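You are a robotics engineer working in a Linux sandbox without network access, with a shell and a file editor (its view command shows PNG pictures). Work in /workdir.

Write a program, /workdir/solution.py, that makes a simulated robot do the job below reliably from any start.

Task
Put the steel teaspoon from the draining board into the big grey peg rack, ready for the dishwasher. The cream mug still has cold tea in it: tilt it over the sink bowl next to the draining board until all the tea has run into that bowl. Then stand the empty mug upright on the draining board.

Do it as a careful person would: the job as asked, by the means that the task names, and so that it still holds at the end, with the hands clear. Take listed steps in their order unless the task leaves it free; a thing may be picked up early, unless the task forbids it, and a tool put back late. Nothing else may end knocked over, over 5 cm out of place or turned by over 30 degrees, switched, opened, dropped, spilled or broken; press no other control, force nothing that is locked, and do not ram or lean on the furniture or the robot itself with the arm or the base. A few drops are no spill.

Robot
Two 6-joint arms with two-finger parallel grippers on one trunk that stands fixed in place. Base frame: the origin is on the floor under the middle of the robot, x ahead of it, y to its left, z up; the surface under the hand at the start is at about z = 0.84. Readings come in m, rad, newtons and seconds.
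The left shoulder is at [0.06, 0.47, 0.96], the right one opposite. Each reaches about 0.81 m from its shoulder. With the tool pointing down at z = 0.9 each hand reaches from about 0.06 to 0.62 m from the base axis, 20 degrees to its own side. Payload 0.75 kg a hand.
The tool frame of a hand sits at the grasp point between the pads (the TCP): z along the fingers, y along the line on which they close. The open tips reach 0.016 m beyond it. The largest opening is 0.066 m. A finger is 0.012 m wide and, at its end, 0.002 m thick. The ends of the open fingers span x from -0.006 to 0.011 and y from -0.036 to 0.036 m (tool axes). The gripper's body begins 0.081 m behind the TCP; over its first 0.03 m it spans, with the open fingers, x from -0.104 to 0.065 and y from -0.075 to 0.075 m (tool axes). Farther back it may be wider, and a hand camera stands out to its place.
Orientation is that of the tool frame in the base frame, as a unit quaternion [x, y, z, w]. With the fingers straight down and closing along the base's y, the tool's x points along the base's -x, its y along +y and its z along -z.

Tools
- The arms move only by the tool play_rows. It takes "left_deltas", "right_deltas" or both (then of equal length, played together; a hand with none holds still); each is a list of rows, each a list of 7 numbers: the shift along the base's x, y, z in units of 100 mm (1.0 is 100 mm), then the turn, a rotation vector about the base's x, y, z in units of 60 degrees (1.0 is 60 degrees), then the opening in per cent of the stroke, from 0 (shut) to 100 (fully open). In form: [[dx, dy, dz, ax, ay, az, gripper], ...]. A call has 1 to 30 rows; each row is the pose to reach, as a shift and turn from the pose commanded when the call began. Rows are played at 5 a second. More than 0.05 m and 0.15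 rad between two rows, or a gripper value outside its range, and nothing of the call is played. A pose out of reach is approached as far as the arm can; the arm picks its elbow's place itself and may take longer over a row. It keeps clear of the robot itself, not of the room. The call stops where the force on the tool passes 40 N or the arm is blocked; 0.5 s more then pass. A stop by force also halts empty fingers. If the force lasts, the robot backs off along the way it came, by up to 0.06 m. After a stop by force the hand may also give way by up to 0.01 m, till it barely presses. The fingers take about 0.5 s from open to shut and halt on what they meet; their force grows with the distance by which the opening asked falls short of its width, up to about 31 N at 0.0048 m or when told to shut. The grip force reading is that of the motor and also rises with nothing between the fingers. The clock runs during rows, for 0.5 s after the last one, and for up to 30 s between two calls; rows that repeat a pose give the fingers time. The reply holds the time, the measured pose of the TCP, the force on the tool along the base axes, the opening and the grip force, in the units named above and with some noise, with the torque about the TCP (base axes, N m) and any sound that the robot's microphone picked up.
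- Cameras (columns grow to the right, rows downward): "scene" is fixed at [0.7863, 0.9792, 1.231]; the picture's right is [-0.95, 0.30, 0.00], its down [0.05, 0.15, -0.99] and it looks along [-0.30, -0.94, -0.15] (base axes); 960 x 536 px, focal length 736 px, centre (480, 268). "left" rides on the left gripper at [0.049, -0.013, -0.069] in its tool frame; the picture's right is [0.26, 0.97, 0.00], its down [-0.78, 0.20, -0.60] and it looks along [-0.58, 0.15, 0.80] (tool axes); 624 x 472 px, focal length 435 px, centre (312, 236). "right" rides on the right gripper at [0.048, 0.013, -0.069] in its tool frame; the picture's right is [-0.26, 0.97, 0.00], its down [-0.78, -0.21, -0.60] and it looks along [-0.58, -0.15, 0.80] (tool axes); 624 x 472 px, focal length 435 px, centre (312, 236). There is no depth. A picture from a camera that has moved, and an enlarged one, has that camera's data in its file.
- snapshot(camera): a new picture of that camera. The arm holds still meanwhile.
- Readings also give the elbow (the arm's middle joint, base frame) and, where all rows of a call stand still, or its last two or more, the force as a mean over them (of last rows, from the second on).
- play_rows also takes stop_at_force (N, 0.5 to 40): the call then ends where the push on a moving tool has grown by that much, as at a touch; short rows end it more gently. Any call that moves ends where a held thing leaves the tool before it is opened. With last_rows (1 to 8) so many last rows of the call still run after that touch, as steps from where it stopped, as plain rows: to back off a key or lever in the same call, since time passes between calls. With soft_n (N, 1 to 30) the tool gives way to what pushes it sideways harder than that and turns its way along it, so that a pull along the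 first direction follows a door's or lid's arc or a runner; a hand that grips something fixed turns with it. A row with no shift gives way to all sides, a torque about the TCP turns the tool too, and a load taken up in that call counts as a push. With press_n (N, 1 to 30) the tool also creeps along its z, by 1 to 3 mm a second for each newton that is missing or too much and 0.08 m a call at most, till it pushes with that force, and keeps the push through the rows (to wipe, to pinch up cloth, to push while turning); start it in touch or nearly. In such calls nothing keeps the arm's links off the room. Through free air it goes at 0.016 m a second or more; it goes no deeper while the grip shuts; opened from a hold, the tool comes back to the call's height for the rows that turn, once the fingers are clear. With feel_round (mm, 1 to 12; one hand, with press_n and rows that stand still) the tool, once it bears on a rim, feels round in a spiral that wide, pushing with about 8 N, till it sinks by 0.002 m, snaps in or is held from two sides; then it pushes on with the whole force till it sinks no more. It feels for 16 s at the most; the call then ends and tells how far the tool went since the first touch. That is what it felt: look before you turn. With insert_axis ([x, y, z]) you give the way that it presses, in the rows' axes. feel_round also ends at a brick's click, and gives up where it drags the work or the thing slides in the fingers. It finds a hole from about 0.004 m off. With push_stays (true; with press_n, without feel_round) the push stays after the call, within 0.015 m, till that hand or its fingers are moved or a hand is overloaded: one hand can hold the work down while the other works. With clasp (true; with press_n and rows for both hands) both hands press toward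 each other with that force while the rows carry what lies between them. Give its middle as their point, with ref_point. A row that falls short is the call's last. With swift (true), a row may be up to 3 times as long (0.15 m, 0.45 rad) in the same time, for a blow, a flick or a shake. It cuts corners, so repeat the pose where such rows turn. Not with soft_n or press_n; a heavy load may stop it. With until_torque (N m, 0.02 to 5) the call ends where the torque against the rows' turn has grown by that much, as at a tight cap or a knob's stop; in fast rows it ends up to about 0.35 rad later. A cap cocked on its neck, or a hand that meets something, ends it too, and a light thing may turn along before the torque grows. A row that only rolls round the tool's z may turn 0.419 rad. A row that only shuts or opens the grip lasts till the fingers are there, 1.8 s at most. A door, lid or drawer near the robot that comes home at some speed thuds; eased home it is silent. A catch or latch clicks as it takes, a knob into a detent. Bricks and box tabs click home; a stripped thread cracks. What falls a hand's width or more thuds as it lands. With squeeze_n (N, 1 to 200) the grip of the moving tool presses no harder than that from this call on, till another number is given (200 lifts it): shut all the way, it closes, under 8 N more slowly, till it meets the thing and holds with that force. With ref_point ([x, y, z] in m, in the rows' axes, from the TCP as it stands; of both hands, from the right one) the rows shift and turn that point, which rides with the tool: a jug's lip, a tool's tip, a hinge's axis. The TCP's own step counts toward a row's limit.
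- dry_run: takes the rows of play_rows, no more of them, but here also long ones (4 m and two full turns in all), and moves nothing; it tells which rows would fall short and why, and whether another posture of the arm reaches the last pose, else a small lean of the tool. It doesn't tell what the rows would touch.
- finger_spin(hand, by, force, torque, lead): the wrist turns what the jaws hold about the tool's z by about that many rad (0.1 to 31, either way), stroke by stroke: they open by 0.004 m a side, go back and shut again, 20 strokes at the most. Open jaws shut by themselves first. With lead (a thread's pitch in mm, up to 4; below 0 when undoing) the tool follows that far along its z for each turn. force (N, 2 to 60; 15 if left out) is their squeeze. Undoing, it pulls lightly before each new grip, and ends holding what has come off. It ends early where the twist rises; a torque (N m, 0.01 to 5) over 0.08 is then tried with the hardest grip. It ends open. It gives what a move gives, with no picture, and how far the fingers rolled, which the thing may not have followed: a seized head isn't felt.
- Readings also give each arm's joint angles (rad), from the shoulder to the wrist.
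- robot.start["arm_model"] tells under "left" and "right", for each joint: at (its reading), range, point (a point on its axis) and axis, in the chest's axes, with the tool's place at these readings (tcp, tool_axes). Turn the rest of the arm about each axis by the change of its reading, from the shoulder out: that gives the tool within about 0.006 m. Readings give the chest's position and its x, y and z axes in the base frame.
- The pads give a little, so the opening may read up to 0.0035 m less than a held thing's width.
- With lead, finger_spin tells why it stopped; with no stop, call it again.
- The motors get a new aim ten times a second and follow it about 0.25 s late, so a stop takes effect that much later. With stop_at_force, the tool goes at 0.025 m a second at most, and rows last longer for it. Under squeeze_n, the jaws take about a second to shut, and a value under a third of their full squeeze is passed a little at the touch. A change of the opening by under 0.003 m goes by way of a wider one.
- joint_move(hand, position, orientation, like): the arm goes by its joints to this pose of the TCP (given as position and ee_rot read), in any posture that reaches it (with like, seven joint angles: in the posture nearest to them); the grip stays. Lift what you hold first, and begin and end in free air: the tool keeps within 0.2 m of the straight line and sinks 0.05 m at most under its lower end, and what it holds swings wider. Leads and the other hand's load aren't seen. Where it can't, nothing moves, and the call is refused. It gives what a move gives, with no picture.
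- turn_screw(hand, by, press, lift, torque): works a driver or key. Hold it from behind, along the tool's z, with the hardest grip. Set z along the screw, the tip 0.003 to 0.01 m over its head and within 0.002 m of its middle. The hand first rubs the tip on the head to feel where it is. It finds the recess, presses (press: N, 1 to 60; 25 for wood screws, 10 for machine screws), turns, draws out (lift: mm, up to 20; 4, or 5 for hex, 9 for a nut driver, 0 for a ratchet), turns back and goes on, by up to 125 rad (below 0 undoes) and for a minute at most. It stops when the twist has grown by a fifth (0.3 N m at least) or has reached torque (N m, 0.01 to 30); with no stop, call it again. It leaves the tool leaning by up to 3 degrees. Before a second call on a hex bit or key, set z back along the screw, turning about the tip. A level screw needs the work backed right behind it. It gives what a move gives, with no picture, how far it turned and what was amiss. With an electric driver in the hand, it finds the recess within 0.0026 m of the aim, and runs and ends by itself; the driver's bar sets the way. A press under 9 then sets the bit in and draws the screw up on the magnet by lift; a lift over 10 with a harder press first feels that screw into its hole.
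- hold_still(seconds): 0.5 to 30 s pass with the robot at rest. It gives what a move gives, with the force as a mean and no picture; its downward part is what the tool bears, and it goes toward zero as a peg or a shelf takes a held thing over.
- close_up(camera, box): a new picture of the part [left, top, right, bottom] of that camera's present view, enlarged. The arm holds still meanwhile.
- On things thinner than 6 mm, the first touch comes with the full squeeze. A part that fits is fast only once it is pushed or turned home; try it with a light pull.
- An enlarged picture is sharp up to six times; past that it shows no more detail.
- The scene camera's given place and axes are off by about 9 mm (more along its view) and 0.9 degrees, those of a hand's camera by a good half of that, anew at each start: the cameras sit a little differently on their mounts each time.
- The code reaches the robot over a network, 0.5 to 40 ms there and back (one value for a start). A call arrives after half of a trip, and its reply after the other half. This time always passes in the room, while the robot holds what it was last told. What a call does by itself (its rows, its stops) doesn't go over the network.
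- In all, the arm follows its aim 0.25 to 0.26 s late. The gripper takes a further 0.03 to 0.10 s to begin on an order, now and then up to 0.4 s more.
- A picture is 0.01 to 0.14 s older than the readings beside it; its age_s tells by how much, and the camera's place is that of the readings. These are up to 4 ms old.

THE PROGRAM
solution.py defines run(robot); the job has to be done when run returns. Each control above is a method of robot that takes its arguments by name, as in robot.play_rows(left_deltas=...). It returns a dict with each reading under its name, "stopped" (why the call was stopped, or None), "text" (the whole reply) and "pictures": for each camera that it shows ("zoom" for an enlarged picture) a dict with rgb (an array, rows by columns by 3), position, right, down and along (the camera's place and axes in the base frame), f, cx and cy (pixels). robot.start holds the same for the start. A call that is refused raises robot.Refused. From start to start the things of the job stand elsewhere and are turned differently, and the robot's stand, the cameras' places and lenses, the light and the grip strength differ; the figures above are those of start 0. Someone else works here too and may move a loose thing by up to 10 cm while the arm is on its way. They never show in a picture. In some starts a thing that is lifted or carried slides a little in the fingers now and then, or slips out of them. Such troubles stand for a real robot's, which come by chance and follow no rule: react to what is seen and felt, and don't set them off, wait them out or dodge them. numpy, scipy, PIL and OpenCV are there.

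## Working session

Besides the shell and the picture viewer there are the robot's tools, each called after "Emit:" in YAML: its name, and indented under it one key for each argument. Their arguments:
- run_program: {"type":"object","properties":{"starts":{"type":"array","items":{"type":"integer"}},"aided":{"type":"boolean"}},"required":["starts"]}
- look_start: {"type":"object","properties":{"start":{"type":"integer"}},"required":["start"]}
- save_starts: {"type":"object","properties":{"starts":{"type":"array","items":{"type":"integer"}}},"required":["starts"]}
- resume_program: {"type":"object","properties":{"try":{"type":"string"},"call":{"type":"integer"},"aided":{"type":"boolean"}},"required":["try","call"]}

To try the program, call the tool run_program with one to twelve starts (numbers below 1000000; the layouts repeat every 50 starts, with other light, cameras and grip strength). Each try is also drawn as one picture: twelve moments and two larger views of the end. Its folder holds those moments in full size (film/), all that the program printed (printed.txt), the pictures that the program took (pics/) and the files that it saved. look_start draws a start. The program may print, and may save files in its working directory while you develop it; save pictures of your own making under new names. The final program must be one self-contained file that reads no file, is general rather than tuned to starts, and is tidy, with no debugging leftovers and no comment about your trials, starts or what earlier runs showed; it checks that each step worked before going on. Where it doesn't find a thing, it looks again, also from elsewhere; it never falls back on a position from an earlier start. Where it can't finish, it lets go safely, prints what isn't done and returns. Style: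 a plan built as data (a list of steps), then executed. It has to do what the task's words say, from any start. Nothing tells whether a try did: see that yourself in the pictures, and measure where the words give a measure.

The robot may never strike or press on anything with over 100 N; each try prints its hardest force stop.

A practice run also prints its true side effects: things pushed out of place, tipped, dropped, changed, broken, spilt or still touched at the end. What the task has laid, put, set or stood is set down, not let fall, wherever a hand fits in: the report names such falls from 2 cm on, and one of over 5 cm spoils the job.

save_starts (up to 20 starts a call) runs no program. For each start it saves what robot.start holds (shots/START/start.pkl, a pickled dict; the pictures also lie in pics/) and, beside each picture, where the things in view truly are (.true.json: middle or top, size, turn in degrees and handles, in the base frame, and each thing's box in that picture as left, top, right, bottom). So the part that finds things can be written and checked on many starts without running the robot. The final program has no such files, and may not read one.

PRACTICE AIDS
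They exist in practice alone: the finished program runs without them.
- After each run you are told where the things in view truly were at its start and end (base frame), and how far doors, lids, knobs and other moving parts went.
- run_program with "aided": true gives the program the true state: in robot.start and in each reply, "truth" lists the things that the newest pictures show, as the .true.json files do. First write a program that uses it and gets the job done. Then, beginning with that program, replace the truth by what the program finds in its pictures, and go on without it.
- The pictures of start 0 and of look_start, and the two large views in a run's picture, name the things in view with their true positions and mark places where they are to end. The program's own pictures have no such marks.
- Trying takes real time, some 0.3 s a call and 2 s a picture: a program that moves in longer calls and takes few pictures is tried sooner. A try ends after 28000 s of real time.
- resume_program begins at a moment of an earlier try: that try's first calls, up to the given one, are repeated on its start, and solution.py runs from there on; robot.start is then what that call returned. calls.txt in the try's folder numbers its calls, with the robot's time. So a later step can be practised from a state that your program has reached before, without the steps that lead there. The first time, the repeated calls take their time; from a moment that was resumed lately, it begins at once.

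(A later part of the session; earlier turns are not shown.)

```bash
cd /workdir; cat src/a_geometry.py src/d_shapes.py
```

```text
"""Rack the teaspoon, pour the tea into the sink and stand the mug on the draining board.

The right hand does the job. Its motor readings are a few degrees off, so it first calibrates
itself on the lattice of the peg rack. Everything else is then measured by fitting shapes to
the hand camera's pictures. Poses are 4 x 4 matrices in the calibrated base frame (m, rad).
"""
import collections
import contextlib
import copy
import dataclasses
import functools
import itertools
import operator
from collections import namedtuple

import cv2
import numpy as np
from scipy.fft import fft2, ifft2, next_fast_len
from scipy.ndimage import gaussian_filter, map_coordinates
from scipy.optimize import least_squares
from scipy.spatial.transform import Rotation

BOARD_Z = 0.84
UP = np.array([0.0, 0.0, 1.0])
rad = np.radians
first = operator.itemgetter(0)


class Trouble(Exception):
    """A step did not work out."""


class Slipped(Trouble):
    """The held thing left the fingers."""


# ---------------------------------------------------------------- geometry

def pose(position=(0, 0, 0), rotation=np.eye(3)):
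    T = np.eye(4)
    T[:3, :3], T[:3, 3] = rotation, position
    return T


def shift(x=0.0, y=0.0, z=0.0):
    return pose((x, y, z))


def turn(axis, angle):
    """Rotation about the x, y or z axis."""
    i, j = {"x": (1, 2), "y": (2, 0), "z": (0, 1)}[axis]
    T = np.eye(4)
    T[i, i] = T[j, j] = np.cos(angle)
    T[j, i], T[i, j] = np.sin(angle), -np.sin(angle)
    return T


def twist(six):
    """Pose from a rotation vector followed by a shift."""
    return pose(six[3:], Rotation.from_rotvec(six[:3]).as_matrix())


def difference(A, B):
    """Rotation vector and shift that lead from B to A, in base axes."""
    return np.r_[Rotation.from_matrix(A[:3, :3] @ B[:3, :3].T).as_rotvec(), A[:3, 3] - B[:3, 3]]


def nudged(T, six):
    """T turned about its own origin and shifted, both in base axes."""
    return pose(T[:3, 3] + six[3:], Rotation.from_rotvec(six[:3]).as_matrix() @ T[:3, :3])


def apply(T, points):
    return np.asarray(points, float) @ T[:3, :3].T + T[:3, 3]


inv = np.linalg.inv
DOWN = turn("y", np.pi)


def lifted(T, height):
    return shift(z=height) @ T


def swung(T, pivot, angle):
    """T turned about the upright through a point."""
    return shift(*pivot) @ turn("z", angle) @ shift(*-pivot) @ T


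def flat(x, y, yaw=0.0, z=0.0):
    return shift(x, y, z) @ turn("z", yaw)


def yaw_of(T):
    return np.arctan2(T[1, 0], T[0, 0])


def wrapped(angle):
    return (angle + np.pi) % (2 * np.pi) - np.pi


def tool_pose(position, heading=0.0, lean=0.0, roll=0.0):
    """Fingers down, then leaned toward the heading and rolled about their own axis."""
    return shift(*position) @ turn("z", heading) @ turn("y", -lean) @ DOWN @ turn("z", roll)


def line(A, B, step=0.02, angle=0.08):
    """Poses from A (left out) straight to B."""
    d = difference(B, A)
    n = int(np.ceil(max(np.linalg.norm(d[3:]) / step, np.linalg.norm(d[:3]) / angle, 1)))
    return [nudged(A, d * k / n) for k in range(1, n + 1)]


def unit(v):
    return v / np.maximum(np.linalg.norm(v, axis=-1, keepdims=True), 1e-9)


Load = namedtuple("Load", "mass centre")  # kg, in the tool's frame
NO_LOAD = Load(0.0, np.zeros(3))
ARM_MASSES = (0.83, 0.8, 0.37)  # kg, lumped at the elbow, the wrist and the tool


class Kinematics:
    """Closed-form model of one arm: waist, shoulder, elbow and a three-axis wrist."""

    def __init__(self, start, side):
        model = start["arm_model"][side]
        joints = [k for k, axis in enumerate(model["axis"]) if any(axis)]
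        at, points = np.array(model["at"])[joints], np.array(model["point"])[joints]
        self.limits = np.array(model["range"])[joints]
        self.shoulder = points[1] + start["chest position"]
        upper, fore = points[2] - points[1], points[4] - points[2]
        self.upper, self.fore = np.linalg.norm(upper), np.linalg.norm(fore)
        self.hand = np.linalg.norm(model["tcp"] - points[4])
        slope = [np.arctan2(np.hypot(*v[:2]), v[2]) for v in (upper, fore)]
        self.zero = np.array([0, slope[0] - at[1], slope[1] - slope[0] - at[2], 0, 0, 0])

    def frames(self, q):
        """Poses of the elbow, the wrist and the tool."""
        q = q + self.zero
        elbow = shift(*self.shoulder) @ turn("z", q[0]) @ turn("y", q[1]) @ shift(z=self.upper)
        wrist = elbow @ turn("y", q[2]) @ shift(z=self.fore)
        tool = wrist @ turn("z", q[3]) @ turn("y", q[4]) @ turn("z", q[5]) @ shift(z=self.hand)
        return elbow, wrist, tool

    def forward(self, q):
        return self.frames(q)[2]

    def places(self, q, load):
        """Positions of the elbow, the wrist, the tool and the load."""
        frames = self.frames(q)
        return np.array([*(T[:3, 3] for T in frames), apply(frames[2], load.centre)])

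    def levers(self, places):
        """How far those places lie out from the shoulder, in the arm's upright plane."""
        out = places[..., :2] - self.shoulder[:2]
        return (out * unit(out[..., 1:2, :])).sum(-1)

    def bearing(self, point):
        return np.arctan2(*(point - self.shoulder)[1::-1])

    def inverse(self, T):
        """Joint angles; the elbow is straight where T is too far away."""
        w = T[:3, 3] - self.hand * T[:3, 2] - self.shoulder
        bend = np.arccos(np.clip((w @ w - self.upper ** 2 - self.fore ** 2)
                                 / (2 * self.upper * self.fore), -1, 1))
        waist = np.arctan2(w[1], w[0])
        slope = (np.arctan2(np.hypot(*w[:2]), w[2])
                 - np.arctan2(self.fore * np.sin(bend), self.upper + self.fore * np.cos(bend)))
        M = (turn("z", waist) @ turn("y", slope + bend)).T @ T
        return np.array([waist, slope, bend, np.arctan2(M[1, 2], M[0, 2]),
                         np.arccos(np.clip(M[2, 2], -1, 1)),
                         np.arctan2(M[2, 1], -M[2, 0])]) - self.zero

    def bend(self, q):
        return q[2] + self.zero[2]

    def slack(self, q):
        """How far the nearest joint is from its end or from a singular posture (rad)."""
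        return min((q - self.limits[:, 0]).min(), (self.limits[:, 1] - q).min(),
                   self.bend(q) - 0.15, q[4] - 0.2)


# ---------------------------------------------------------------- shapes of the things

# Each thing has a frame on the floor below it. The mug's x points to its handle and the spoon's
# to its bowl. The sink's frame lies where its near edges meet, with the bowl at x, y > 0.
MUG_OUTER, MUG_INNER, MUG_TOP = 0.039, 0.0345, BOARD_Z + 0.095
MUG_HANDLE = np.array([(MUG_OUTER, -0.008, BOARD_Z + 0.018), (0.078, 0.008, BOARD_Z + 0.083)])
MUG_MASS, TEA_MASS, MUG_CENTRE = 0.3, 0.085, (0.003, 0, BOARD_Z + 0.042)
SINK_SIZE, SINK_ROUNDING, SINK_Z = 0.5, 0.077, BOARD_Z - 0.002
BOARD_END = -0.03  # where the draining board ends, in the sink's frame
SPOON_X = np.array([-0.068, -0.066, -0.05, -0.03, -0.01, 0.01, 0.018, 0.025])
SPOON_HALF = np.array([0.002, 0.0043, 0.0043, 0.0038, 0.003, 0.0024, 0.0026, 0.004])
SPOON_Z = BOARD_Z + np.array([0.001, 0.001, 0.003, 0.0055, 0.009, 0.012, 0.012, 0.011])
BOWL_X, BOWL_AXES, BOWL_Z = 0.047, np.array([0.0225, 0.0145]), BOARD_Z + 0.01


def ring(radii, z, count=36):
    """Points round an ellipse, anticlockwise."""
    angles = np.arange(count) * 2 * np.pi / count
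    return np.c_[radii * np.c_[np.cos(angles), np.sin(angles)], np.full(count, z)]


def box_points(low, high, step=0.012):
    """Points on the faces of a box."""
    ticks = [np.linspace(a, b, int((b - a) / step) + 2) for a, b in zip(low, high)]
    grid = np.stack(np.meshgrid(*ticks), -1).reshape(-1, 3)
    return grid[(np.isclose(grid, low) | np.isclose(grid, high)).any(1)]


def box_distance(points, low, high):
    beyond = np.maximum(low - points, points - high)
    return np.linalg.norm(np.maximum(beyond, 0), axis=-1) + np.minimum(beyond.max(-1), 0)


RACK_BOX = np.array([(-RACK_HALF, -RACK_HALF, BOARD_Z), (RACK_HALF, RACK_HALF, RIM_TOP)])
RACK_CORNERS = box_points(*RACK_BOX, 0.04)
PEGS = np.array([np.r_[ring(0.003, RACK_FLOOR, 4), ring(0.003, PEG_TOP, 4)] + PEG_PITCH * np.array([x, y, 0])
                 for x in range(-4, 5) for y in range(-4, 5)])
MUG_POINTS = np.concatenate([ring(MUG_OUTER, BOARD_Z), ring(MUG_OUTER, MUG_TOP),
                             box_points(*MUG_HANDLE, 0.03)])
SPOON_POINTS = np.concatenate([np.c_[SPOON_X, 0 * SPOON_X, SPOON_Z],
                               ring(BOWL_AXES, BOWL_Z, 12) + (BOWL_X, 0, 0),
                               ring(BOWL_AXES / 2, BOARD_Z + 0.002, 6) + (BOWL_X, 0, 0)])
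# The gripper behind its fingers: rail, hand camera, second camera, motor.
BODY_POINTS = np.concatenate([box_points(*box) for box in (
    [(-0.025, -0.077, -0.1), (0.03, 0.077, -0.08)], [(0.03, 0, -0.097), (0.066, 0.026, -0.067)],
    [(-0.115, -0.023, -0.137), (-0.04, 0.023, -0.09)], [(-0.035, -0.035, -0.22), (0.035, 0.035, -0.1)])])
FINGER_SLICES = np.array([np.interp(np.arange(-0.016, 0.076, 0.004), -FINGER[:, 0], column)
                          for column in FINGER.T]).T
TIPS = shift(-FINGER_X, 0, -FINGER[0, 0])  # from the point between the fingertips to the tool


@functools.lru_cache(64)
def finger_points(gap):
    corners = [finger_corners(gap, side, FINGER_SLICES) for side in (-1, 1)]
    return np.concatenate([points * (share, 1, 1) + (FINGER_X * (1 - share), 0, 0)
                           for points in corners for share in (1, 0.6, 0.2)])


def hand_points(gap):
    return np.r_[finger_points(gap), BODY_POINTS]


def distance_to_rack(points, rack):
    return box_distance(apply(inv(rack), points), *RACK_BOX).min()


def distance_in_rack(points):
    """To the pegs and the walls, for points in the rack's frame."""
    wall = np.hypot(np.maximum(RIM_INNER - 0.004 - np.abs(points[:, :2]).max(1), 0),
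                    np.maximum(points[:, 2] - RIM_TOP, 0))
    pegs = np.hypot(peg_distance(points[:, :2]), np.maximum(points[:, 2] - PEG_TOP + 0.003, 0))
    return min(wall.min(), pegs.min() - 0.0035)


def distance_to_sink(points, sink):
    """For each point, as seen from above; negative over the bowl."""
    return box_distance(apply(inv(sink), points)[:, :2], SINK_ROUNDING, SINK_SIZE - SINK_ROUNDING) - SINK_ROUNDING


def distance_to_mug(points, mug):
    local = apply(inv(mug), points)
    wall = box_distance(np.c_[np.hypot(*local[:, :2].T), local[:, 2]], np.array([MUG_INNER, 0]),
                        np.array([MUG_OUTER, MUG_TOP]))
    return min(wall.min(), box_distance(local, *MUG_HANDLE).min())
```

```bash
cd /workdir; cat src/b_pictures.py src/f_finding.py; cat dev/common_exp.py dev/t53.py dev/load.py
```

```text
# ---------------------------------------------------------------- pictures

# Sections of a finger: (z along the tool, half width along x, inner face, outer face).
FINGER = np.array([(0.016, 0.006, 0.000, 0.002), (-0.013, 0.0165, 0.002, 0.0155),
                   (-0.029, 0.022, 0.004, 0.023), (-0.048, 0.028, 0.005, 0.026),
                   (-0.075, 0.020, 0.007, 0.026)])
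FINGER_X = 0.003  # the fingers' middle line lies this far along the tool's x


def finger_corners(gap, side, sections=FINGER):
    return np.array([(FINGER_X + sx * half, side * (gap / 2 + face), z)
                     for z, half, *faces in sections for face in faces for sx in (-1, 1)])


def sample(image, uv):
    """The image at sub-pixel places; uv may have any shape."""
    at = uv.reshape(-1, 2).astype(np.float32)
    count = len(at)
    at = np.resize(at if count else np.zeros((1, 2), np.float32), (count // 1024 + 1, 1024, 2))
    values = cv2.remap(image, at, None, cv2.INTER_LINEAR, borderMode=cv2.BORDER_REPLICATE)
    return values.reshape(-1, *image.shape[2:])[:count].reshape(uv.shape[:-1] + image.shape[2:])


def gradient(image, blur=0.8):
    image = cv2.GaussianBlur(image, (0, 0), blur)
    return np.dstack([cv2.Sobel(image, -1, 1, 0), cv2.Sobel(image, -1, 0, 1)]) / 8


class View:
    """A picture with its pinhole camera."""

    def __init__(self, picture):
        self.rgb = np.ascontiguousarray(picture["rgb"], np.uint8)
        self.grey = cv2.cvtColor(self.rgb, cv2.COLOR_RGB2GRAY).astype(np.float32)
        self.shade = np.log(self.grey + 40)
        axes = np.array([picture[k] for k in ("right", "down", "along")], float).T
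        self.T = self.given = pose(picture["position"], Rotation.from_matrix(axes).as_matrix())
        self.f, self.centre = picture["f"], np.array([picture["cx"], picture["cy"]]) - 0.5
        self.free = np.zeros(self.grey.shape, np.uint8)
        self.free[4:-4, 4:-4] = 1

    @property
    def eye(self):
        return self.T[:3, 3]

    def at(self, T):
        moved = copy.copy(self)
        moved.T = T
        return moved

    def project(self, points):
        local = (np.asarray(points, float) - self.eye) @ self.T[:3, :3]
        return local[..., :2] / np.maximum(local[..., 2:], 1e-3) * self.f + self.centre

    def rays(self, uv):
        """Directions of pixels in the camera's own axes."""
        return np.concatenate([(uv - self.centre) / self.f, np.ones_like(uv[..., :1])], -1)

    def on_plane(self, uv, z):
        d = self.rays(np.asarray(uv, float)) @ self.T[:3, :3].T
        return self.eye + d * (z - self.eye[2]) / np.minimum(d[..., 2:], -1e-3)

    def shows(self, uv):
        return sample(self.free, uv) > 0

    def shows_points(self, points):
        return self.shows(self.project(points))

    def hull(self, points):
        """Mask of the convex body with these corners."""
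        mask, points = np.zeros_like(self.free), points[(points - self.eye) @ self.T[:3, 2] > 0.005]
        uv = np.clip(self.project(points), -2e4, 2e4).astype(np.int32)
        return cv2.fillConvexPoly(mask, cv2.convexHull(uv), 1) if len(uv) else mask

    def without(self, *bodies):
        """The view with all that lies behind these convex bodies hidden."""
        rest = copy.copy(self)
        rest.free = self.free * (cv2.dilate(sum(map(self.hull, bodies)), np.ones((15, 15))) == 0)
        return rest

    def without_fingers(self, tool, gap):
        return self.without(*(apply(tool, finger_corners(gap, side, FINGER[:4])) for side in (-1, 1)))

    def normals(self, points, tangents):
        """Pixels of an outline and the directions to its left."""
        uv = self.project(points)
        along = unit(self.project(points + 1e-3 * tangents) - uv)
        return uv, along[..., ::-1] * (1, -1)


def find_edges(image, uv, normals, reach):
    """The steepest rise along each normal within reach (pixels): its place and its height."""
    steps = np.arange(-reach - 1, reach + 1.01, 0.5)
    along = normals[:, ::-1] * (1, -1)
    profile = np.mean([sample(image, (uv + k * along)[:, None] + steps[:, None] * normals[:, None])
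                       for k in (-1, 0, 1)], axis=0)
    rise, steps = profile[:, 2:] - profile[:, :-2], steps[1:-1]
    best = (rise * np.exp(-0.5 * (steps / reach) ** 2))[:, 1:-1].argmax(1) + 1
    a, b, c = (rise[np.arange(len(uv)), best + k] for k in (-1, 0, 1))
    offset = steps[best] + np.clip(0.25 * (a - c) / np.minimum(a - 2 * b + c, -1e-6), -0.5, 0.5)
    return uv + offset[:, None] * normals, np.where((b >= a) & (b >= c), b, 0)


def squared_up(view):
    """The view, turned so that the most straight edges run along the base axes."""
    found = cv2.createLineSegmentDetector().detect(view.grey.astype(np.uint8))[0]
    ends = np.zeros((0, 2, 2)) if found is None else found.reshape(-1, 2, 2).astype(float)
    length = np.linalg.norm(ends[:, 1] - ends[:, 0], axis=1)
    longest = np.argsort(-length)[:min(500, (length > 14).sum())]
    if len(longest) < 30:
        return view
    ends, length = ends[longest], length[longest]
    tips, middle = view.rays(ends[:, 0]), view.rays(ends.mean(1))
    planes = unit(np.cross(tips, middle)) @ view.T[:3, :3].T
    tilts, yaws = rad(np.arange(-9, 9.1, 1.5)), rad(np.arange(-45, 45, 1.5))
    turns = Rotation.from_euler("xyz", list(itertools.product(tilts, tilts, yaws)))
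    votes = np.concatenate([
        np.exp(-(np.abs(planes @ chunk.transpose(0, 2, 1)).min(-1) / rad(1.2)) ** 2) @ length
        for chunk in np.array_split(turns.as_matrix(), 20)])
    vector = turns[int(votes.argmax())].as_rotvec()

    def misses(vector):
        lines = np.cross(middle[:, None], nudged(view.T, np.r_[vector, 0, 0, 0])[:3, :3])
        return view.f * np.einsum("nkj,nj->nk", lines, tips) / np.hypot(*lines[..., :2].T).T

    for tolerance in rad([2, 1.2, 0.8]):
        miss = np.abs(misses(vector))
        rows = np.flatnonzero(miss.min(1) < tolerance * length / 2 + 0.3)
        axes = miss[rows].argmin(1)
        vector = least_squares(lambda v: misses(v)[rows, axes], vector, loss="cauchy",
                               f_scale=0.3).x
    return view.at(nudged(view.T, np.r_[vector, 0, 0, 0]))


# ---------------------------------------------------------------- finding things in pictures

PIXEL = 0.001


class Chart:
    """A level patch of a frame, on which pictures are redrawn as if seen from straight above.

    A field is an array on the chart. A template is a thing's points with a weight for each.
    """

    def __init__(self, frame, low, high, z):
        self.frame, self.z = frame @ shift(*low), frame[2, 3] + z
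        x, y = np.meshgrid(*(np.arange(0, b - a, PIXEL) for a, b in zip(low, high)))
        self.points = apply(self.frame, np.dstack([x, y, np.full_like(x, z)]))

    def draw(self, view, image):
        return sample(image, view.project(self.points))

    def edges(self, view):
        """Edges as complex numbers of size up to 1, their angle twice that of their normal."""
        slope = gradient(self.draw(view, view.shade), 0.6) @ (1, 1j)
        return slope ** 2 / (np.abs(slope) ** 2 + 0.05 ** 2) * self.draw(view, view.free)

    def glitter(self, view):
        """Fine detail that does not run along the chart's y, as the board's ribs do."""
        detail = np.abs(cv2.Laplacian(cv2.GaussianBlur(view.shade, (0, 0), 0.7), -1))
        detail = self.draw(view, cv2.GaussianBlur(detail, (0, 0), 1))
        across = gradient(self.draw(view, view.shade), 0.5)[..., 1]
        return np.tanh((detail / 0.06) ** 2) * np.tanh((across / 0.03) ** 2) * self.draw(view, view.free)

    def cream(self, view):
        """Up to 1 where the view is yellower than the steel around."""
        r, g, b = cv2.GaussianBlur(view.rgb.astype(np.float32), (0, 0), 1).transpose(2, 0, 1)
        yellow = (np.minimum(r, g) - b) / (g + 30)
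        steel = np.percentile(yellow[(view.free > 0) & (g > 50) & (g < 245)], 30)
        return self.draw(view, np.clip((yellow - steel - 0.03) / 0.09, 0, 1) * (g > 45) * view.free)

    def warmth(self, view):
        """Up to 1 where the view is warmer in tone than the neighbouring cells of the rack's floor."""
        r, g, b = cv2.GaussianBlur(view.rgb.astype(np.float32), (0, 0), 1.2).transpose(2, 0, 1)
        warm, cell = self.draw(view, (r - b) / (g + 30)), round(BAR_PITCH / PIXEL)
        usual = np.median([np.roll(warm, step, (0, 1)) for step in itertools.product((-cell, 0, cell), repeat=2)], 0)
        return np.clip((warm - usual) / 0.03, 0, 1) * self.draw(view, view.free)

    def search(self, clues, yaws):
        """The pose at which templates best match fields; a clue is a template and each view's field."""
        reach = int(max(np.abs(points[:, :2]).max() for (points, _), _ in clues) * 1.2 / PIXEL)
        shape = [next_fast_len(size + reach) for size in self.points.shape[:2]]
        spectra = [fft2(gaussian_filter(sum(fields), 1).astype(np.complex64), shape) for _, fields in clues]
        options = []
        for yaw in yaws:
            total = 0
            for ((points, weights), _), spectrum in zip(clues, spectra):
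                kernel = np.zeros_like(spectrum)
                x, y = np.round(apply(turn("z", yaw), points)[:, :2] / PIXEL).astype(int).T
                np.add.at(kernel, (y, x), turned(weights, yaw))
                total = total + spectrum * fft2(kernel).conj()
            total = ifft2(total).real[:len(self.points), :len(self.points[0])]
            y, x = np.unravel_index(total.argmax(), total.shape)
            options.append((total[y, x], self.frame @ flat(x * PIXEL, y * PIXEL, yaw)))
        return max(options, key=first)[1]

    def match(self, views, clues, T):
        """How well the clues bear out a pose, allowing for the heights of the templates' points."""
        total, back = 0, inv(self.frame)
        for (points, weights), fields in clues:
            for view, field in zip(views, fields):
                xy = apply(back, view.on_plane(view.project(apply(T, points)), self.z))[:, :2]
                values = map_coordinates(field, xy.T[::-1] / PIXEL, order=1)
                total += np.vdot(turned(weights, yaw_of(back @ T)), values).real
        return total

    def fit(self, views, clues, yaws):
        """The best pose, and its match for each full sight of the thing."""
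        T = climb(functools.partial(self.match, views, clues), self.search(clues, yaws), len(yaws) > 1)
        points = apply(T, clues[0][0][0])
        sights = sum(view.shows_points(points).mean() for view in views)
        return T, self.match(views, clues, T) / max(sights, 0.8)


def turned(weights, yaw):
    return weights * np.exp(2j * yaw) if np.iscomplexobj(weights) else weights


def climb(score, T, turning):
    """The nearby pose on the same level with the highest score."""
    best = score(T)
    for step in (0.002, 0.001, 0.0005):
        moves = [flat(*sign * step * move) for move in np.diag([1, 1, 15])[:2 + turning] for sign in (-1, 1)]
        for _ in range(8):
            value, moved = max(((score(T @ move), T @ move) for move in moves), key=first)
            if value <= best:
                break
            best, T = value, moved
    return T


def along(corners, step=0.002):
    """Evenly spaced points on a line through these corners, and the normals to its right."""
    length = np.r_[0, np.cumsum(np.linalg.norm(np.diff(corners, axis=0), axis=1))]
    points = np.array([np.interp(np.arange(0, length[-1], step), length, c) for c in corners.T]).T
    return (points[1:] + points[:-1]) / 2, unit(np.cross(np.diff(points, axis=0), UP))


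def edge_template(points, normals):
    return points, (normals @ (1, 1j, 0)) ** 2 / len(points)


def area_template(inside, outside):
    return np.r_[inside, outside], np.r_[np.full(len(inside), 1 / len(inside)),
                                         np.full(len(outside), -1 / len(outside))]


def spoon_templates():
    bowl = np.roll(ring(BOWL_AXES, BOWL_Z), 18, 0)[3:-2]
    points, normals = along(np.concatenate([np.c_[SPOON_X, -SPOON_HALF, SPOON_Z], bowl + (BOWL_X, 0, 0),
                                            np.c_[SPOON_X, SPOON_HALF, SPOON_Z][::-1]]))
    inside = [points - 0.0005 * normals, points - 0.002 * normals]
    inside += [ring(BOWL_AXES * share, BOWL_Z - 0.004, int(110 * share)) + (BOWL_X, 0, 0)
               for share in (0.2, 0.45, 0.7)]
    outside = [points + gap * normals for gap in (0.003, 0.005)]
    return edge_template(points, normals), area_template(np.concatenate(inside), np.concatenate(outside))


SPOON_EDGE, SPOON_AREA = spoon_templates()
RIM_EDGE = edge_template(ring(MUG_OUTER, MUG_TOP - 0.001, 90), ring(1, 0, 90))
RIM_AREA = area_template(*(np.concatenate([ring(radius, MUG_TOP, 72) for radius in radii])
                           for radii in ((0.035, 0.0375), (0.0405, 0.043))))
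HANDLE_ARC = np.array([(0.045, 0, 0.08), (0.052, 0, 0.081), (0.06, 0, 0.079), (0.066, 0, 0.074),
                       (0.071, 0, 0.066), (0.074, 0, 0.055)]) + BOARD_Z * UP
HANDLE_AREA = area_template(*(np.concatenate([HANDLE_ARC + (0, y, 0) for y in sides])
                              for sides in ((-0.004, 0, 0.004), (-0.016, -0.011, 0.011, 0.016))))
HANDLE_EDGE = edge_template(*along(np.r_[HANDLE_ARC - (0, 0.0065, 0.002), HANDLE_ARC[::-1] + (0, 0.0065, -0.002)]))
SINK_LINE = np.concatenate([[(0, 0.12, SINK_Z)], ring(SINK_ROUNDING, SINK_Z)[18:28]
                            + (SINK_ROUNDING, SINK_ROUNDING, 0), [(0.17, 0, SINK_Z)]])
SINK_EDGE = edge_template(*along(SINK_LINE))


# Each finder gives a pose and its trust in it, 1 or more where that will do.

def find_sink(views, scene):
    chart = Chart(flat(*rack_corner(scene.rack)[:2]), (-0.2, 0.06), (0.27, 0.43), SINK_Z)
    T, match = chart.fit(views, [(SINK_EDGE, [chart.edges(view) for view in views])], [0])
    return T, match / 0.5


def find_mug(views, scene):
    chart = Chart(scene.sink, (-0.08, -0.22), (0.4, 0.08), MUG_TOP)
    cream, edges = [chart.cream(view) for view in views], [0.5 * chart.edges(view) for view in views]
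    T, match = chart.fit(views, [(RIM_AREA, cream), (RIM_EDGE, edges)], [0])
    turns = [T @ turn("z", yaw) for yaw in rad(np.arange(0, 360, 2))]
    handle = [chart.match(views, [(HANDLE_AREA, cream), (HANDLE_EDGE, edges)], T) for T in turns]
    best = np.argmax(handle)
    lead = handle[best] - np.roll(handle, -best)[10:-10].max()
    return turns[best], min(match / 0.62, 0.8 + lead)


def find_spoon(views, scene):
    chart = Chart(scene.sink, (-0.06, -0.22), (0.36, 0.03), BOARD_Z + 0.007)
    clues = [(SPOON_EDGE, [0.4 * chart.edges(view) for view in views]),
             (SPOON_AREA, [chart.glitter(view) for view in views])]
    T, match = chart.fit(views, clues, rad(np.arange(0, 360, 4)))
    return T, match / 0.45


def find_racked_spoon(views, scene):
    chart = Chart(lifted(scene.rack, RACK_FLOOR - BOARD_Z), (-0.205, -0.205), (0.205, 0.205), BOARD_Z + 0.002)
    clues = [(SPOON_AREA, [chart.warmth(view) for view in views])]
    T, match = chart.fit(views, clues, rad(np.arange(0, 360, 4)))
    return T, match / 0.42


def find_slide(view, mug):
    """How far a held mug has slid down from this pose; its rim shows bright against its inside."""
    rim = ring(MUG_INNER, MUG_TOP, 90)
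    rim = rim[unit(rim[:, :2]) @ unit(apply(inv(mug), view.eye)[:2]) > 0.85]
    slides = np.arange(-0.015, 0.065, 0.001)
    shades = sample(view.shade, view.project(apply(mug, rim - slides[:, None, None] * UP))).mean(1)
    return slides[2 + (shades[4:] - shades[:-4]).argmax()]


import pickle, time
np.set_printoptions(suppress=True, linewidth=200)
LOG = []
class Spy:
    """Dev wrapper: keeps the newest truth."""
    def __init__(s, robot):
        s.r, s.start, s.Refused, s.truth = robot, robot.start, robot.Refused, {}
        s.take(robot.start)
    def take(s, rep):
        tr = rep.get('truth')
        if tr:
            for t in (tr['things'] if isinstance(tr, dict) else tr): s.truth.setdefault(t['name'], {}).update(t)
        return rep
    def __getattr__(s, name):
        f = getattr(s.r, name)
        return lambda **kw: s.take(f(**kw))
def to_cal(spy, hand, rack):
    r = spy.truth['grey peg rack']
    return rack @ inv(flat(*r['top'][:2], rad((r['yaw'] + 45) % 90 - 45)))
def true_things(spy, C):
    s, m = spy.truth['teaspoon'], spy.truth['tea-stained mug']
    return dict(spoon=C @ flat(*s['centre'][:2], rad(s['yaw'])), mug=C @ flat(*m['centre'][:2], rad(m['yaw'])) @ shift(x=-0.019),
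                sink=C @ flat(*spy.truth['right sink bowl']['centre'][:2]) @ shift(-0.256, -0.26), C=C)
def keep(view, hand, tag, **more):
    LOG.append(dict(tag=tag, jpg=cv2.imencode('.png', view.rgb)[1], T=view.T, given=view.given, f=view.f, centre=view.centre, tool=hand.tool, gap=hand.gap, joints=hand.joints, **more))
    return view

from types import SimpleNamespace as NS
def tell(spy, hand, C, tag, name, box=None):
    """scene + hand picture, and the thing's true pose in the tool's frame"""
    v = hand.look(); spy.truth.get(name, {}).pop('fresh', None)
    r = spy.snapshot(camera='scene'); tr = r['truth']; tr = tr['things'] if isinstance(tr, dict) else tr
    t = spy.truth[name]; c = apply(C, t['centre'])
    keep(v, hand, tag, truth=dict(t), C=C)
    p = r['pictures']['scene']; uv = View(p).project(hand.tool[:3, 3]); u, w = int(np.clip(uv[0], 120, 840)), int(np.clip(uv[1], 90, 446))
    spy.close_up(camera='scene', box=[u - 120, w - 90, u + 120, w + 90])
    print(tag, 't', hand.reply['time'], 'gap', hand.gap, 'in tool', (apply(inv(hand.tool), c) * 1000).round(0), 'at', c.round(3), 'yaw', t.get('yaw'), 'tilt', t.get('tilt'), t.get('foot_top_z'), 'miss', (difference(hand.tool, hand.target) * [57, 57, 57, 1e3, 1e3, 1e3]).round(1), 'F', hand.reply['right_contact_force'], [k for k in t if k not in ('name','centre','size','yaw','tilt','foot_top_z','handles','box')])

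def truly(spy, C, name='tea-stained mug'):
    spy.snapshot(camera='scene'); t = spy.truth[name]
    return C @ flat(*t['centre'][:2], rad(t['yaw'])) @ shift(x=-0.019), apply(C, t['centre']), t
exec(open('/workdir/dev/t34.py').read().split("if __name__")[0])
for s in map(int,sys.argv[1:]):
    h,sc=layout(s); T=spoon_grasp(h,sc); held=inv(T)@sc.spoon; h.goal=h.joints_for(lifted(T,HOVER)); R=spoon_release(h,sc,held,SPOON_RELEASE_OPENING)
    z=inv(sc.spoon)@T; sp=R@held; d=np.degrees; loc=inv(sc.rack)@R
    print(s,f"grasp lean {d(np.arcsin(z[0,2])):.0f} tilt {d(np.arcsin(z[1,2])):.0f} along {apply(z@inv(TIPS),(0,0,0))[0]*1e3:.0f} b{h.bend(T):.2f}/{h.bend(lifted(T,HOVER)):.2f} | pitch {d(np.arcsin(-sp[2,0])):.0f} toollean {d(np.arccos(-R[2,2])):.0f} tip {(apply(R@inv(TIPS),(0,0,0))[2]-RACK_FLOOR)*1e3:.0f} room {distance_in_rack(apply(loc,finger_points(.016)))*1e3:.1f} fall {(apply(sp,(0,0,BOARD_Z+.007))[2]-RACK_FLOOR-.007)*1e3:.0f} at {loc[:2,3].round(3)} b{h.bend(R):.2f}/{h.bend(lifted(R,HOVER)):.2f}")
import glob, pickle, sys, json, time
exec(''.join(open(f).read() for f in sorted(glob.glob('/workdir/src/[a-y]_*.py'))))
sys.path.insert(0,'/workdir/dev'); from mont import mont; from lay import things
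np.set_printoptions(suppress=True, linewidth=200)
def views(run, cam='right'):
    D=pickle.load(open(f'/workdir/runs/{run}/log.pkl','rb')); last=D['start']; out=[]
    for l in [D['start']]+D['log']:
        if 'right_position' in l: last=l
        if cam in l.get('pictures',{}):
            out.append(mkview(l,last,cam))
    return D['start'],out
def mkview(l,last,cam='right'):
    c=View(l['pictures'][cam]); c.q=np.array(last['right_joint angles'])[[0,1,3,4,5,6]]
    c.tool=pose(last['right_position'],Rotation.from_quat(last['right_ee_rot']).as_matrix()); c.tag=l.get('tag','start'); c.truth=l.get('truth'); c.gap=last['right_finger_gap']; c.reading=last
    return c
def picviews(run):
    s=int(run.split('start')[1]); R=type('R',(),dict(start=pickle.load(open(f'/workdir/shots/{s}/start.pkl','rb')))); h=offline_hand(s); out=[]
    for f in sorted(glob.glob(f'/workdir/runs/{run}/pics/*right.png'))[1:]:
        j=json.load(open(f[:-3]+'json')); j=j.get('camera',j) if isinstance(j.get('camera'),dict) else j
        j['rgb']=cv2.imread(f)[...,::-1]; v=View(j); v.tool=v.given@inv(h.lens); v=v.without_fingers(v.tool,0.066); v.tag=f[-13:-10]; v.q=h.arm.inverse(v.tool); out.append(v)
    return h,out
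def logviews(run):
    D=pickle.load(open(f'/workdir/runs/{run}/log.pkl','rb')); out={}
    for l in D['log']:
        if 'jpg' not in l: continue
        v=View(dict(rgb=cv2.imdecode(l['jpg'],1),right=l['T'][:3,0],down=l['T'][:3,1],along=l['T'][:3,2],position=l['T'][:3,3],f=l['f'],cx=l['centre'][0]+.5,cy=l['centre'][1]+.5))
        v=v.without_fingers(l['tool'],l['gap']); v.l=l; v.tag=l['tag']; out[l['tag']]=v
    return out
def truth_for(s,rack):
    t=things(s); r=t['grey peg rack']; y=(r['yaw']+45)%90-45; C=rack@inv(flat(*r['top'][:2],rad(y)))
    return dict(spoon=C@flat(*t['teaspoon']['centre'][:2],rad(t['teaspoon']['yaw'])),mug=C@flat(*t['tea-stained mug']['centre'][:2],rad(t['tea-stained mug']['yaw']))@shift(x=-0.019),sink=C@flat(*t['right sink bowl']['centre'][:2]))
def dataset(runs):
    out={}
    for run in runs:
        s=int(run.split('start')[1]); V=logviews(run); rack=next(iter(V.values())).l['rack']; out[s]=(V,rack,truth_for(s,rack))
    return out
R9=[f'009_start{s}' for s in (0,1,2,3,4,5,6,7,9,13,16,34)]
def plan_(v,F,z,x0,x1,y0,y1,res):
    Y,X=np.meshgrid(np.arange(y1,y0,-res),np.arange(x0,x1,res),indexing='ij')
    uv=v.project(apply(F,np.stack([X,Y,np.full_like(X,z)],-1))).astype(np.float32)
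    return cv2.remap(v.rgb[...,::-1].copy(),uv,None,cv2.INTER_CUBIC)

def offline_hand(s):
    def refuse(**k): raise KeyError
    from types import SimpleNamespace as NS
    return Hand(NS(start=pickle.load(open(f'/workdir/shots/{s}/start.pkl','rb')),Refused=KeyError,joint_move=refuse))

from types import SimpleNamespace as NS
def err(T,R):
    d=inv(R)@T; return f"{d[0,3]*1e3:5.1f},{d[1,3]*1e3:5.1f},{np.degrees(yaw_of(d)):5.1f}"
```

```bash
cd /workdir; cat src/c_rack.py; cat dev/t34.py; cat dev/t38.py; cat dev/t47.py; python3 dev/t53.py 0 3 4 16 22 30 35 2>&1 | tail
```

```text
# ---------------------------------------------------------------- the peg rack

RACK_HALF, RIM_OUTER, RIM_INNER = 0.25, 0.247, 0.2387
RACK_FLOOR, PEG_TOP, RIM_TOP = BOARD_Z + 0.012, BOARD_Z + 0.082, BOARD_Z + 0.101
BAR_PITCH, BAR_WIDTH, PEG_PITCH, LAST_PEG = 0.025, 0.005, 0.05, 0.2


def rack_outline():
    """Edges of the bright tops of the floor's bars and of the rim, in the rack's frame."""
    spots = (np.arange(-9, 9)[:, None] + (0.35, 0.65)).ravel() * BAR_PITCH
    rim = np.arange(-0.215, 0.216, 0.005)
    rows = [(bar * BAR_PITCH + side * BAR_WIDTH / 2, y, RACK_FLOOR, -side)
            for bar in range(-8, 9) for side in (-1, 1) for y in spots]
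    rows += [(side * edge, y, RIM_TOP, side * inward)
             for edge, inward in ((RIM_OUTER, -1), (RIM_INNER, 1)) for side in (-1, 1) for y in rim]
    rows = np.array(rows)
    points, tangents = rows[:, :3], np.cross(rows[:, 3:] * (1, 0, 0), UP)
    quarter = turn("z", np.pi / 2)
    return np.r_[points, apply(quarter, points)], np.r_[tangents, apply(quarter, tangents)]


RACK_POINTS, RACK_TANGENTS = rack_outline()
ON_RIM = RACK_POINTS[:, 2] > PEG_TOP


def rack_corner(rack):
    """A point in the rack's near left corner."""
    return apply(rack, (0.05 - RACK_HALF, RACK_HALF - 0.05, 0.9))


def peg_distance(xy):
    nearest = np.clip(np.round(xy / PEG_PITCH) * PEG_PITCH, -LAST_PEG, LAST_PEG)
    return np.linalg.norm(xy - nearest, axis=-1)


def rack_in_sight(view):
    """Which points of the rack's outline a view (in the rack's frame) shows."""
    seen = view.shows_points(RACK_POINTS)
    floor = np.flatnonzero(seen & ~ON_RIM)
    foot = RACK_POINTS[floor, :2]
    slope = (view.eye[:2] - foot) / (view.eye[2] - RACK_FLOOR)
    heights = np.linspace(0, PEG_TOP - RACK_FLOOR, 16)[:, None, None]
    seen[floor] = ((np.abs(foot + slope * (RIM_TOP - RACK_FLOOR)).max(1) < RIM_INNER - 0.004)
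                   & (peg_distance(foot + slope * heights).min(0) > 0.0065))
    return seen


def rack_support(view, slopes, seen, shifts=np.zeros((1, 3))):
    """How well the picture bears out each seen point, for each shift of the camera.

    The bars are brighter than what lies under them; the rim may be brighter or darker.
    """
    uv, normals = view.normals(RACK_POINTS[seen] - shifts[:, None], RACK_TANGENTS[seen])
    support = np.tanh((sample(slopes, uv) * normals).sum(-1) / 6)
    return np.where(ON_RIM[seen], np.abs(support), support)


def lock_on_lattice(view, slopes):
    """Shift a view until the floor's bars fit, no matter which bar is which."""
    seen = rack_in_sight(view) & ~ON_RIM
    steps = np.arange(-BAR_PITCH / 2, BAR_PITCH / 2, 0.001)
    options = []
    for rise in np.arange(-0.02, 0.021, 0.002):
        total, best = 0, rise * UP
        for axis in (0, 1):
            shifts = rise * UP + np.outer(steps, np.eye(3)[axis])
            bars = seen & (np.abs(RACK_TANGENTS[:, axis]) < 0.5)
            score = rack_support(view, slopes, bars, shifts).sum(1)
            total, best[axis] = total + score.max(), steps[score.argmax()]
        options.append((total, best))
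    return view.at(shift(*max(options, key=first)[1]) @ view.T)


def refine_on_rack(view, part=True):
    """The view fitted to the rack's edges, and the share of them that fit."""
    share = 0.0
    for reach in (4, 3, 2, 1.5):
        seen = rack_in_sight(view) & part
        if seen.sum() < 120:
            return view, 0.0
        points = RACK_POINTS[seen]
        uv, normals = view.normals(points, RACK_TANGENTS[seen])
        edges, rise = find_edges(view.grey, uv, normals, reach)

        def misses(six):
            moved = view.at(nudged(view.T, six))
            return ((moved.project(points) - edges) * normals).sum(1) * (rise > 4)

        fit = least_squares(misses, np.zeros(6), loss="cauchy", f_scale=0.2 * reach)
        view = view.at(nudged(view.T, fit.x))
        share = np.mean((np.abs(fit.fun) < 0.7) & (rise > 4))
    return view, share


def sight_rack(view, rack=None):
    """The camera's pose in the rack's frame, or None; rack is where the rack was last seen."""
    slopes = gradient(view.grey)
    if rack is None:
        local, bars = squared_up(view), 11
        ahead = local.on_plane(local.centre, RACK_FLOOR)
        local = local.at(shift(-ahead[0] - 0.05, -ahead[1]) @ local.T)
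    else:
        local, bars = squared_up(view.at(inv(rack) @ view.T)), 2
    local, _ = refine_on_rack(lock_on_lattice(local, slopes), ~ON_RIM)

    def score(option):
        seen = rack_in_sight(option)
        rim = ON_RIM[seen]
        return (rack_support(option, slopes, seen)[0] - np.where(rim, 0.4, 0.2)) @ np.where(rim, 3, 1)

    steps = np.arange(-bars, bars + 1) * BAR_PITCH
    local = max((local.at(shift(x, y) @ local.T) for x in steps for y in steps), key=score)
    local, share = refine_on_rack(local)
    seen = rack_in_sight(local) & ON_RIM
    borne_out = np.abs(RACK_TANGENTS[seen][rack_support(local, slopes, seen)[0] > 0.4]).sum(0)
    return local.T if share > 0.55 and borne_out[:2].min() > 15 else None


exec(open('/workdir/dev/load.py').read())
def layout(s):
    h=offline_hand(s); h.offsets=rad([0,0,0,*np.random.RandomState(s).randn(3)*2.5])
    r=things(s)['grey peg rack']; rack=flat(*r['top'][:2],rad((r['yaw']+45)%90-45)); t=truth_for(s,rack)
    return h,Scene(rack=rack,spoon=t['spoon'],mug=t['mug'],sink=t['sink']@shift(-0.256,-0.26))
def stats(h,c,P):
    J=np.array([h.joints_for(T) for T in P]); m=h.arm.levers(np.array([h.arm.places(q,c.load) for q in J]))@(*ARM_MASSES,c.load.mass); r=-np.diff(J[:,1])>0.002
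    return 'b%.2f m%.2f n%d'%(min(map(h.arm.bend,J)),m[1:][r].max() if r.any() else 0,len(P))
def tell(h,sc,p):
    if p.cost==np.inf: return 'none'
    c=p.carrier; lip=inv(sc.sink)@p.tipping[-1]@inv(c.grip); e=Carrier(h,sc,c.pinch,MUG_MASS); back=e.to_board(p.tipping[0]); l0=inv(sc.sink)@p.tipping[0]@inv(c.grip)
    d=np.degrees; m=inv(sc.sink)@sc.mug; e_=inv(sc.sink)@back[1][-1]@inv(c.pinch.tool)
    return f"c{p.cost:.1f} L{d(c.pinch.lean):.0f} s{c.pinch.side} h{d(c.attitude(p.way[0])[0]):.0f}>{d(c.attitude(p.way[-1])[0]):.0f} way {stats(h,c,p.way)} lip {l0[0,3]*1e3:.0f},{l0[1,3]*1e3:.0f}>{lip[0,3]*1e3:.0f},{lip[1,3]*1e3:.0f},{lip[2,3]*1e3-840:.0f} in {-distance_to_sink(np.array([c.lip(T) for T in p.tipping[4:]]),sc.sink).max()*1e3:.0f} back c{back[0]:.1f} {stats(h,e,back[1])} {e_[0,3]*1e3:.0f},{e_[1,3]*1e3:.0f}"
if __name__=='__main__':
  for s in map(int,sys.argv[1:]):
    h,sc=layout(s); t0=time.time(); p=plan_pour(h,sc); print(s,tell(h,sc,p),'%.0fs'%(time.time()-t0),flush=True)
    for bear in (7,10):
        if p.cost<bear: break
        t0=time.time(); pin,w=plan_glide(h,sc); sc.mug=lifted(w[-1],-0.002)@inv(pin.tool); m=inv(sc.sink)@sc.mug; p=plan_pour(h,sc)
        print(f'    glide L{np.degrees(pin.lean):.0f} {m[0,3]*1e3:.0f},{m[1,3]*1e3:.0f},{np.degrees(yaw_of(m)):.0f} ->',tell(h,sc,p),f'{time.time()-t0:.0f}s',flush=True)
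exec(open('dev/load.py').read())
V=logviews(sys.argv[1]); ims=[]
for k,v in V.items():
    if any(w in k for w in sys.argv[2:]) or not sys.argv[2:]:
        im=(v.rgb[...,::-1]*(0.6+0.4*v.free[...,None])).astype(np.uint8).copy(); cv2.putText(im,f"{k} {v.l['time']:.0f}s",(5,30),0,1.0,(0,255,255),2); ims.append(cv2.resize(im,(312,236),interpolation=cv2.INTER_AREA))
while len(ims)%5: ims.append(ims[0]*0)
cv2.imwrite('dev/m1.png',np.vstack([np.hstack(ims[k:k+5]) for k in range(0,len(ims),5)]))
exec(open('/workdir/dev/load.py').read())
for run in sys.argv[2:]:
    D=pickle.load(open(f'/workdir/runs/{run}/log.pkl','rb'))['log']; last=None
    for l in D:
        t=l['truth'][sys.argv[1]]; k=t and (tuple(t['centre']),t['yaw'],t.get('tilt'),t.get('foot_top_z'))
        if k!=last: print(run,l['tag'],l['time'],k,'gap',l['gap']); last=k
0 grasp lean 15 tilt -4 along -4 b1.24/1.01 | pitch 10 toollean 5 tip 11 room 2.1 fall 8 at [-0.119  0.175] b1.21/0.92
3 grasp lean 25 tilt -0 along -22 b1.35/1.14 | pitch 13 toollean 12 tip 19 room 2.6 fall 11 at [-0.175  0.067] b1.16/0.86
4 grasp lean 5 tilt 4 along -4 b0.71/0.22 | pitch 10 toollean 5 tip 10 room 2.1 fall 8 at [-0.125  0.081] b1.04/0.72
16 grasp lean -15 tilt -4 along -4 b0.74/0.33 | pitch 10 toollean 25 tip 11 room 2.7 fall 8 at [-0.068  0.125] b0.99/0.70
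22 grasp lean 15 tilt -4 along -4 b0.76/0.37 | pitch 10 toollean 5 tip 11 room 2.1 fall 8 at [-0.075  0.119] b0.88/0.49
30 grasp lean 5 tilt -4 along -4 b0.75/0.32 | pitch 10 toollean 5 tip 10 room 2.1 fall 8 at [-0.075  0.075] b0.96/0.61
35 grasp lean -5 tilt 8 along -4 b0.71/0.22 | pitch 13 toollean 18 tip 14 room 2.7 fall 11 at [-0.115  0.175] b0.98/0.65
```

```bash
cd /workdir; cat dev/e15.py; cat runs/043*/printed.txt; for r in runs/042*; do echo $r; cat $r/printed.txt; echo; done; echo; cat runs/027_start38/printed.txt | head -20; python3 dev/t47.py spoon 027_start38 042_start30 035_start30 035_start16
```

```text
def run(robot):
    spy = Spy(robot); hand = Hand(spy); scene = Scene()
    park_left_hand(hand, scene); calibrate(hand, scene); C = to_cal(spy, hand, scene.rack)
    def rack_now():
        spy.snapshot(camera='scene'); r = spy.truth['grey peg rack']; return r
    r0 = rack_now(); print({k: r0[k] for k in r0 if k in ('top', 'centre', 'yaw')})
    key = 'top'
    for lean, op, dx in [(0, 6, 0), (0, 16, 0), (0, 30, 0), (0, 16, 8), (0, 16, -8), (0, 16, 13), (12, 16, 4), (-12, 16, -4), (22, 16, 8), (22, 16, 0)]:
        r = rack_now(); rack = C @ flat(*r[key][:2], rad((r['yaw'] + 45) % 90 - 45)); p0 = np.array(r[key])
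        T = rack @ tool_pose((-0.125 + dx / 1e3, 0.125, RACK_FLOOR + 0.003), 0, rad(lean)) @ TIPS
        print(f"\nL{lean} o{op} dx{dx}", end=' ')
        try:
            hand.swing(lifted(T, 0.1)); hand.grip(op / 1e3, 3); hand.settle(lifted(T, 0.08))
            for h in (0.04, 0.025, 0.012, 0.0):
                hand.slide(lifted(T, h), 0.006); r = rack_now()
                print(f"{h*1e3:.0f}: r{np.linalg.norm(np.array(r[key]) - p0)*1e3:.0f} e{','.join(f'{x:.0f}' for x in difference(hand.tool, hand.target)[3:]*1e3)}", end='; ')
        except Trouble as e: print(str(e)[:60], end=' ')
        hand.slide(lifted(T, 0.1))
{'top': [0.624, -0.416, 0.852], 'yaw': -90.0, 'centre': [0.624, -0.416, 0.891]}

L0 o6 dx0 40: r0 e1,2,1; 25: r0 e1,2,1; 12: r0 e-0,2,5; 0: r1 e0,3,14; 
L0 o16 dx0 40: r0 e1,1,1; 25: r0 e-0,0,1; 12: r0 e-0,1,6; 0: r2 e1,2,14; 
L0 o30 dx0 40: r0 e-1,-0,1; 25: r0 e-1,-0,0; 12: r0 e-2,-0,3; 0: r0 e-1,1,13; 
L0 o16 dx8 40: r0 e1,1,1; 25: r0 e-0,2,10; 12: r0 e-0,6,14; 0: r0 e1,9,19; 
L0 o16 dx-8 40: r0 e3,1,3; 25: r0 e5,1,6; 12: r0 e7,0,8; 0: r0 e9,0,15; 
L0 o16 dx13 40: r0 e0,-1,1; 25: r0 e2,-1,14; 12: r0 e5,-0,25; stopped in row 3 (right hand): the force on the tool passed  
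L12 o16 dx4 40: r0 e1,0,1; 25: r0 e3,1,5; 12: r0 e6,1,11; 0: r0 e9,1,21; 
L-12 o16 dx-4 40: r0 e1,0,-0; 25: r0 e-0,0,5; 12: r5 e1,1,12; 0: r5 e1,2,22; 
L22 o16 dx8 40: r0 e1,-1,1; 25: r0 e3,-1,6; 12: r0 e7,0,15; 0: r0 e10,1,27; 
L22 o16 dx0 40: r0 e1,1,4; 25: r0 e6,1,13; 12: r0 e10,2,21; 0: r0 e14,2,30; runs/042_start18
g5.2 L35 g8.4 c2.5 L0 g4.6 s2 s2 t230 Done.

runs/042_start2
<mug 3,-1,1 n2> g5.4 Could not pick up the spoon: the fingers are empty
<mug 3,-1,1 n2> g5.4 L10 g5.4 c2.9 L15 g8.4 s10 s10 (true slid -6,0,-2 t109 g5.4) (over slid -5,1,-0 t12 g5.1) t282 Done.

runs/042_start22
[stop pick_up_spoon b0.33  the force on the tool passed ] Could not pick up the spoon: stopped in row 2 (right hand): the force on the tool passed its limit at 40 N (the readings are from after the stop)
g5.2 L45 g7.6 c10.3 L20 g5.0 s4 s8 (true slid 1,-5,6 t113 g3.8) (over slid -1,-1,5 t9 g3.8) t247 Done.

runs/042_start30
g5.3 [stop rack_spoon b0.93  the force on the tool passed ] Could not lay the spoon in the rack: stopped in row 1 (right hand): the force on the tool passed its limit at 40 N (the readings are from after the stop)
L30 g7.3 c10.1 L20 g6.9 s3 s1 (true slid -7,2,-2 t108 g6.3) (over slid -12,2,-0 t10 g4.3) Could not see that the mug stands upright on the board: the mug does not stand wholly on the draining board
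L10 g4.3 c10.1 L20 g5.3 s3 s6 (true slid -3,2,3 t114 g4.0) (over slid -3,1,2 t11 g4.0) Could not see that the mug stands upright on the board: the mug does not stand wholly on the draining board
L10 g4.6 c10.1 L20 g6.9 s3 s0 (over slid -6,1,-0 t7 g5.0) t455 Done.

runs/042_start33
g5.2 L10 g5.1 c2.9 L0 g4.8 s-2 s55 (true slid 4,-1,49 t114 g3.7) (over slid 3,1,50 t3 g3.7) t229 Done.

runs/042_start35
g5.4 L50 g7.3 c21.4 L25 g6.5 s5 s5 (true slid -6,-2,4 t115 g5.4) (over slid -6,1,4 t10 g4.3) t250 Done.

runs/042_start39
g6.0 L10 g5.0 c2.7 L0 g5.3 s1 s1 t234 Done.

runs/042_start4
g5.3 L55 g6.6 c21.1 L25 g6.3 s5 s5 t240 Done.


g5.3 Could not pick up the spoon: the fingers are empty
Could not pick up the spoon: the spoon is not to be seen
Could not pick up the spoon: the spoon is not to be seen
Could not pick up the spoon: the spoon is not to be seen
Could not pick up the spoon: the spoon is not to be seen
Not done: pick up the spoon; lay the spoon in the rack; see that the spoon is in the rack; get the mug within easy reach; pick up the mug; pour the tea into the sink; stand the mug on the draining board; see that the mug stands upright on the board; take the hand away
027_start38 calibrate:0 2.1 ((0.4, -0.09, 0.846), -90.0, 1, [0.838, 0.854]) gap 0.066
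027_start38 locate_rack:15 88.5 ((0.585, 0.169, 0.555), 62.0, 13, [0.545, 0.566]) gap 0.066
042_start30 calibrate:0 5.4 ((0.382, -0.006, 0.845), 25.0, 13, [0.835, 0.856]) gap 0.066
042_start30 rack_spoon:15 93.3 ((0.533, -0.279, 0.992), -4.0, 16, [0.969, 1.014]) gap 0.005
042_start30 check_spoon:16 118.7 ((0.532, -0.28, 0.86), -4.0, 13, [0.849, 0.871]) gap 0.066
035_start30 calibrate:0 5.4 ((0.382, -0.006, 0.845), 25.0, 13, [0.835, 0.856]) gap 0.066
035_start30 locate_rack:15 96.9 ((0.349, -0.021, 0.852), 23.0, 6, [0.838, 0.866]) gap 0.0657
035_start30 locate_rack:21 140.9 ((0.386, -0.073, 0.846), 22.0, 13, [0.835, 0.857]) gap 0.0657
035_start30 rack_spoon:27 187.8 ((0.592, -0.231, 0.996), 180.0, 17, [0.968, 1.024]) gap 0.005
035_start30 check_spoon:28 217.1 ((0.601, -0.232, 0.86), -180.0, 0, [0.853, 0.867]) gap 0.0657
035_start16 calibrate:0 5.9 ((0.446, -0.004, 0.846), -176.0, 1, [0.838, 0.854]) gap 0.066
035_start16 locate_rack:16 106.8 ((0.444, -0.068, 0.846), -167.0, 11, [0.835, 0.857]) gap 0.0656
035_start16 rack_spoon:22 164.9 ((0.622, -0.188, 0.998), -180.0, 12, [0.976, 1.019]) gap 0.0051
035_start16 check_spoon:23 193.7 ((0.623, -0.191, 0.86), -180.0, 0, [0.853, 0.867]) gap 0.066
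```

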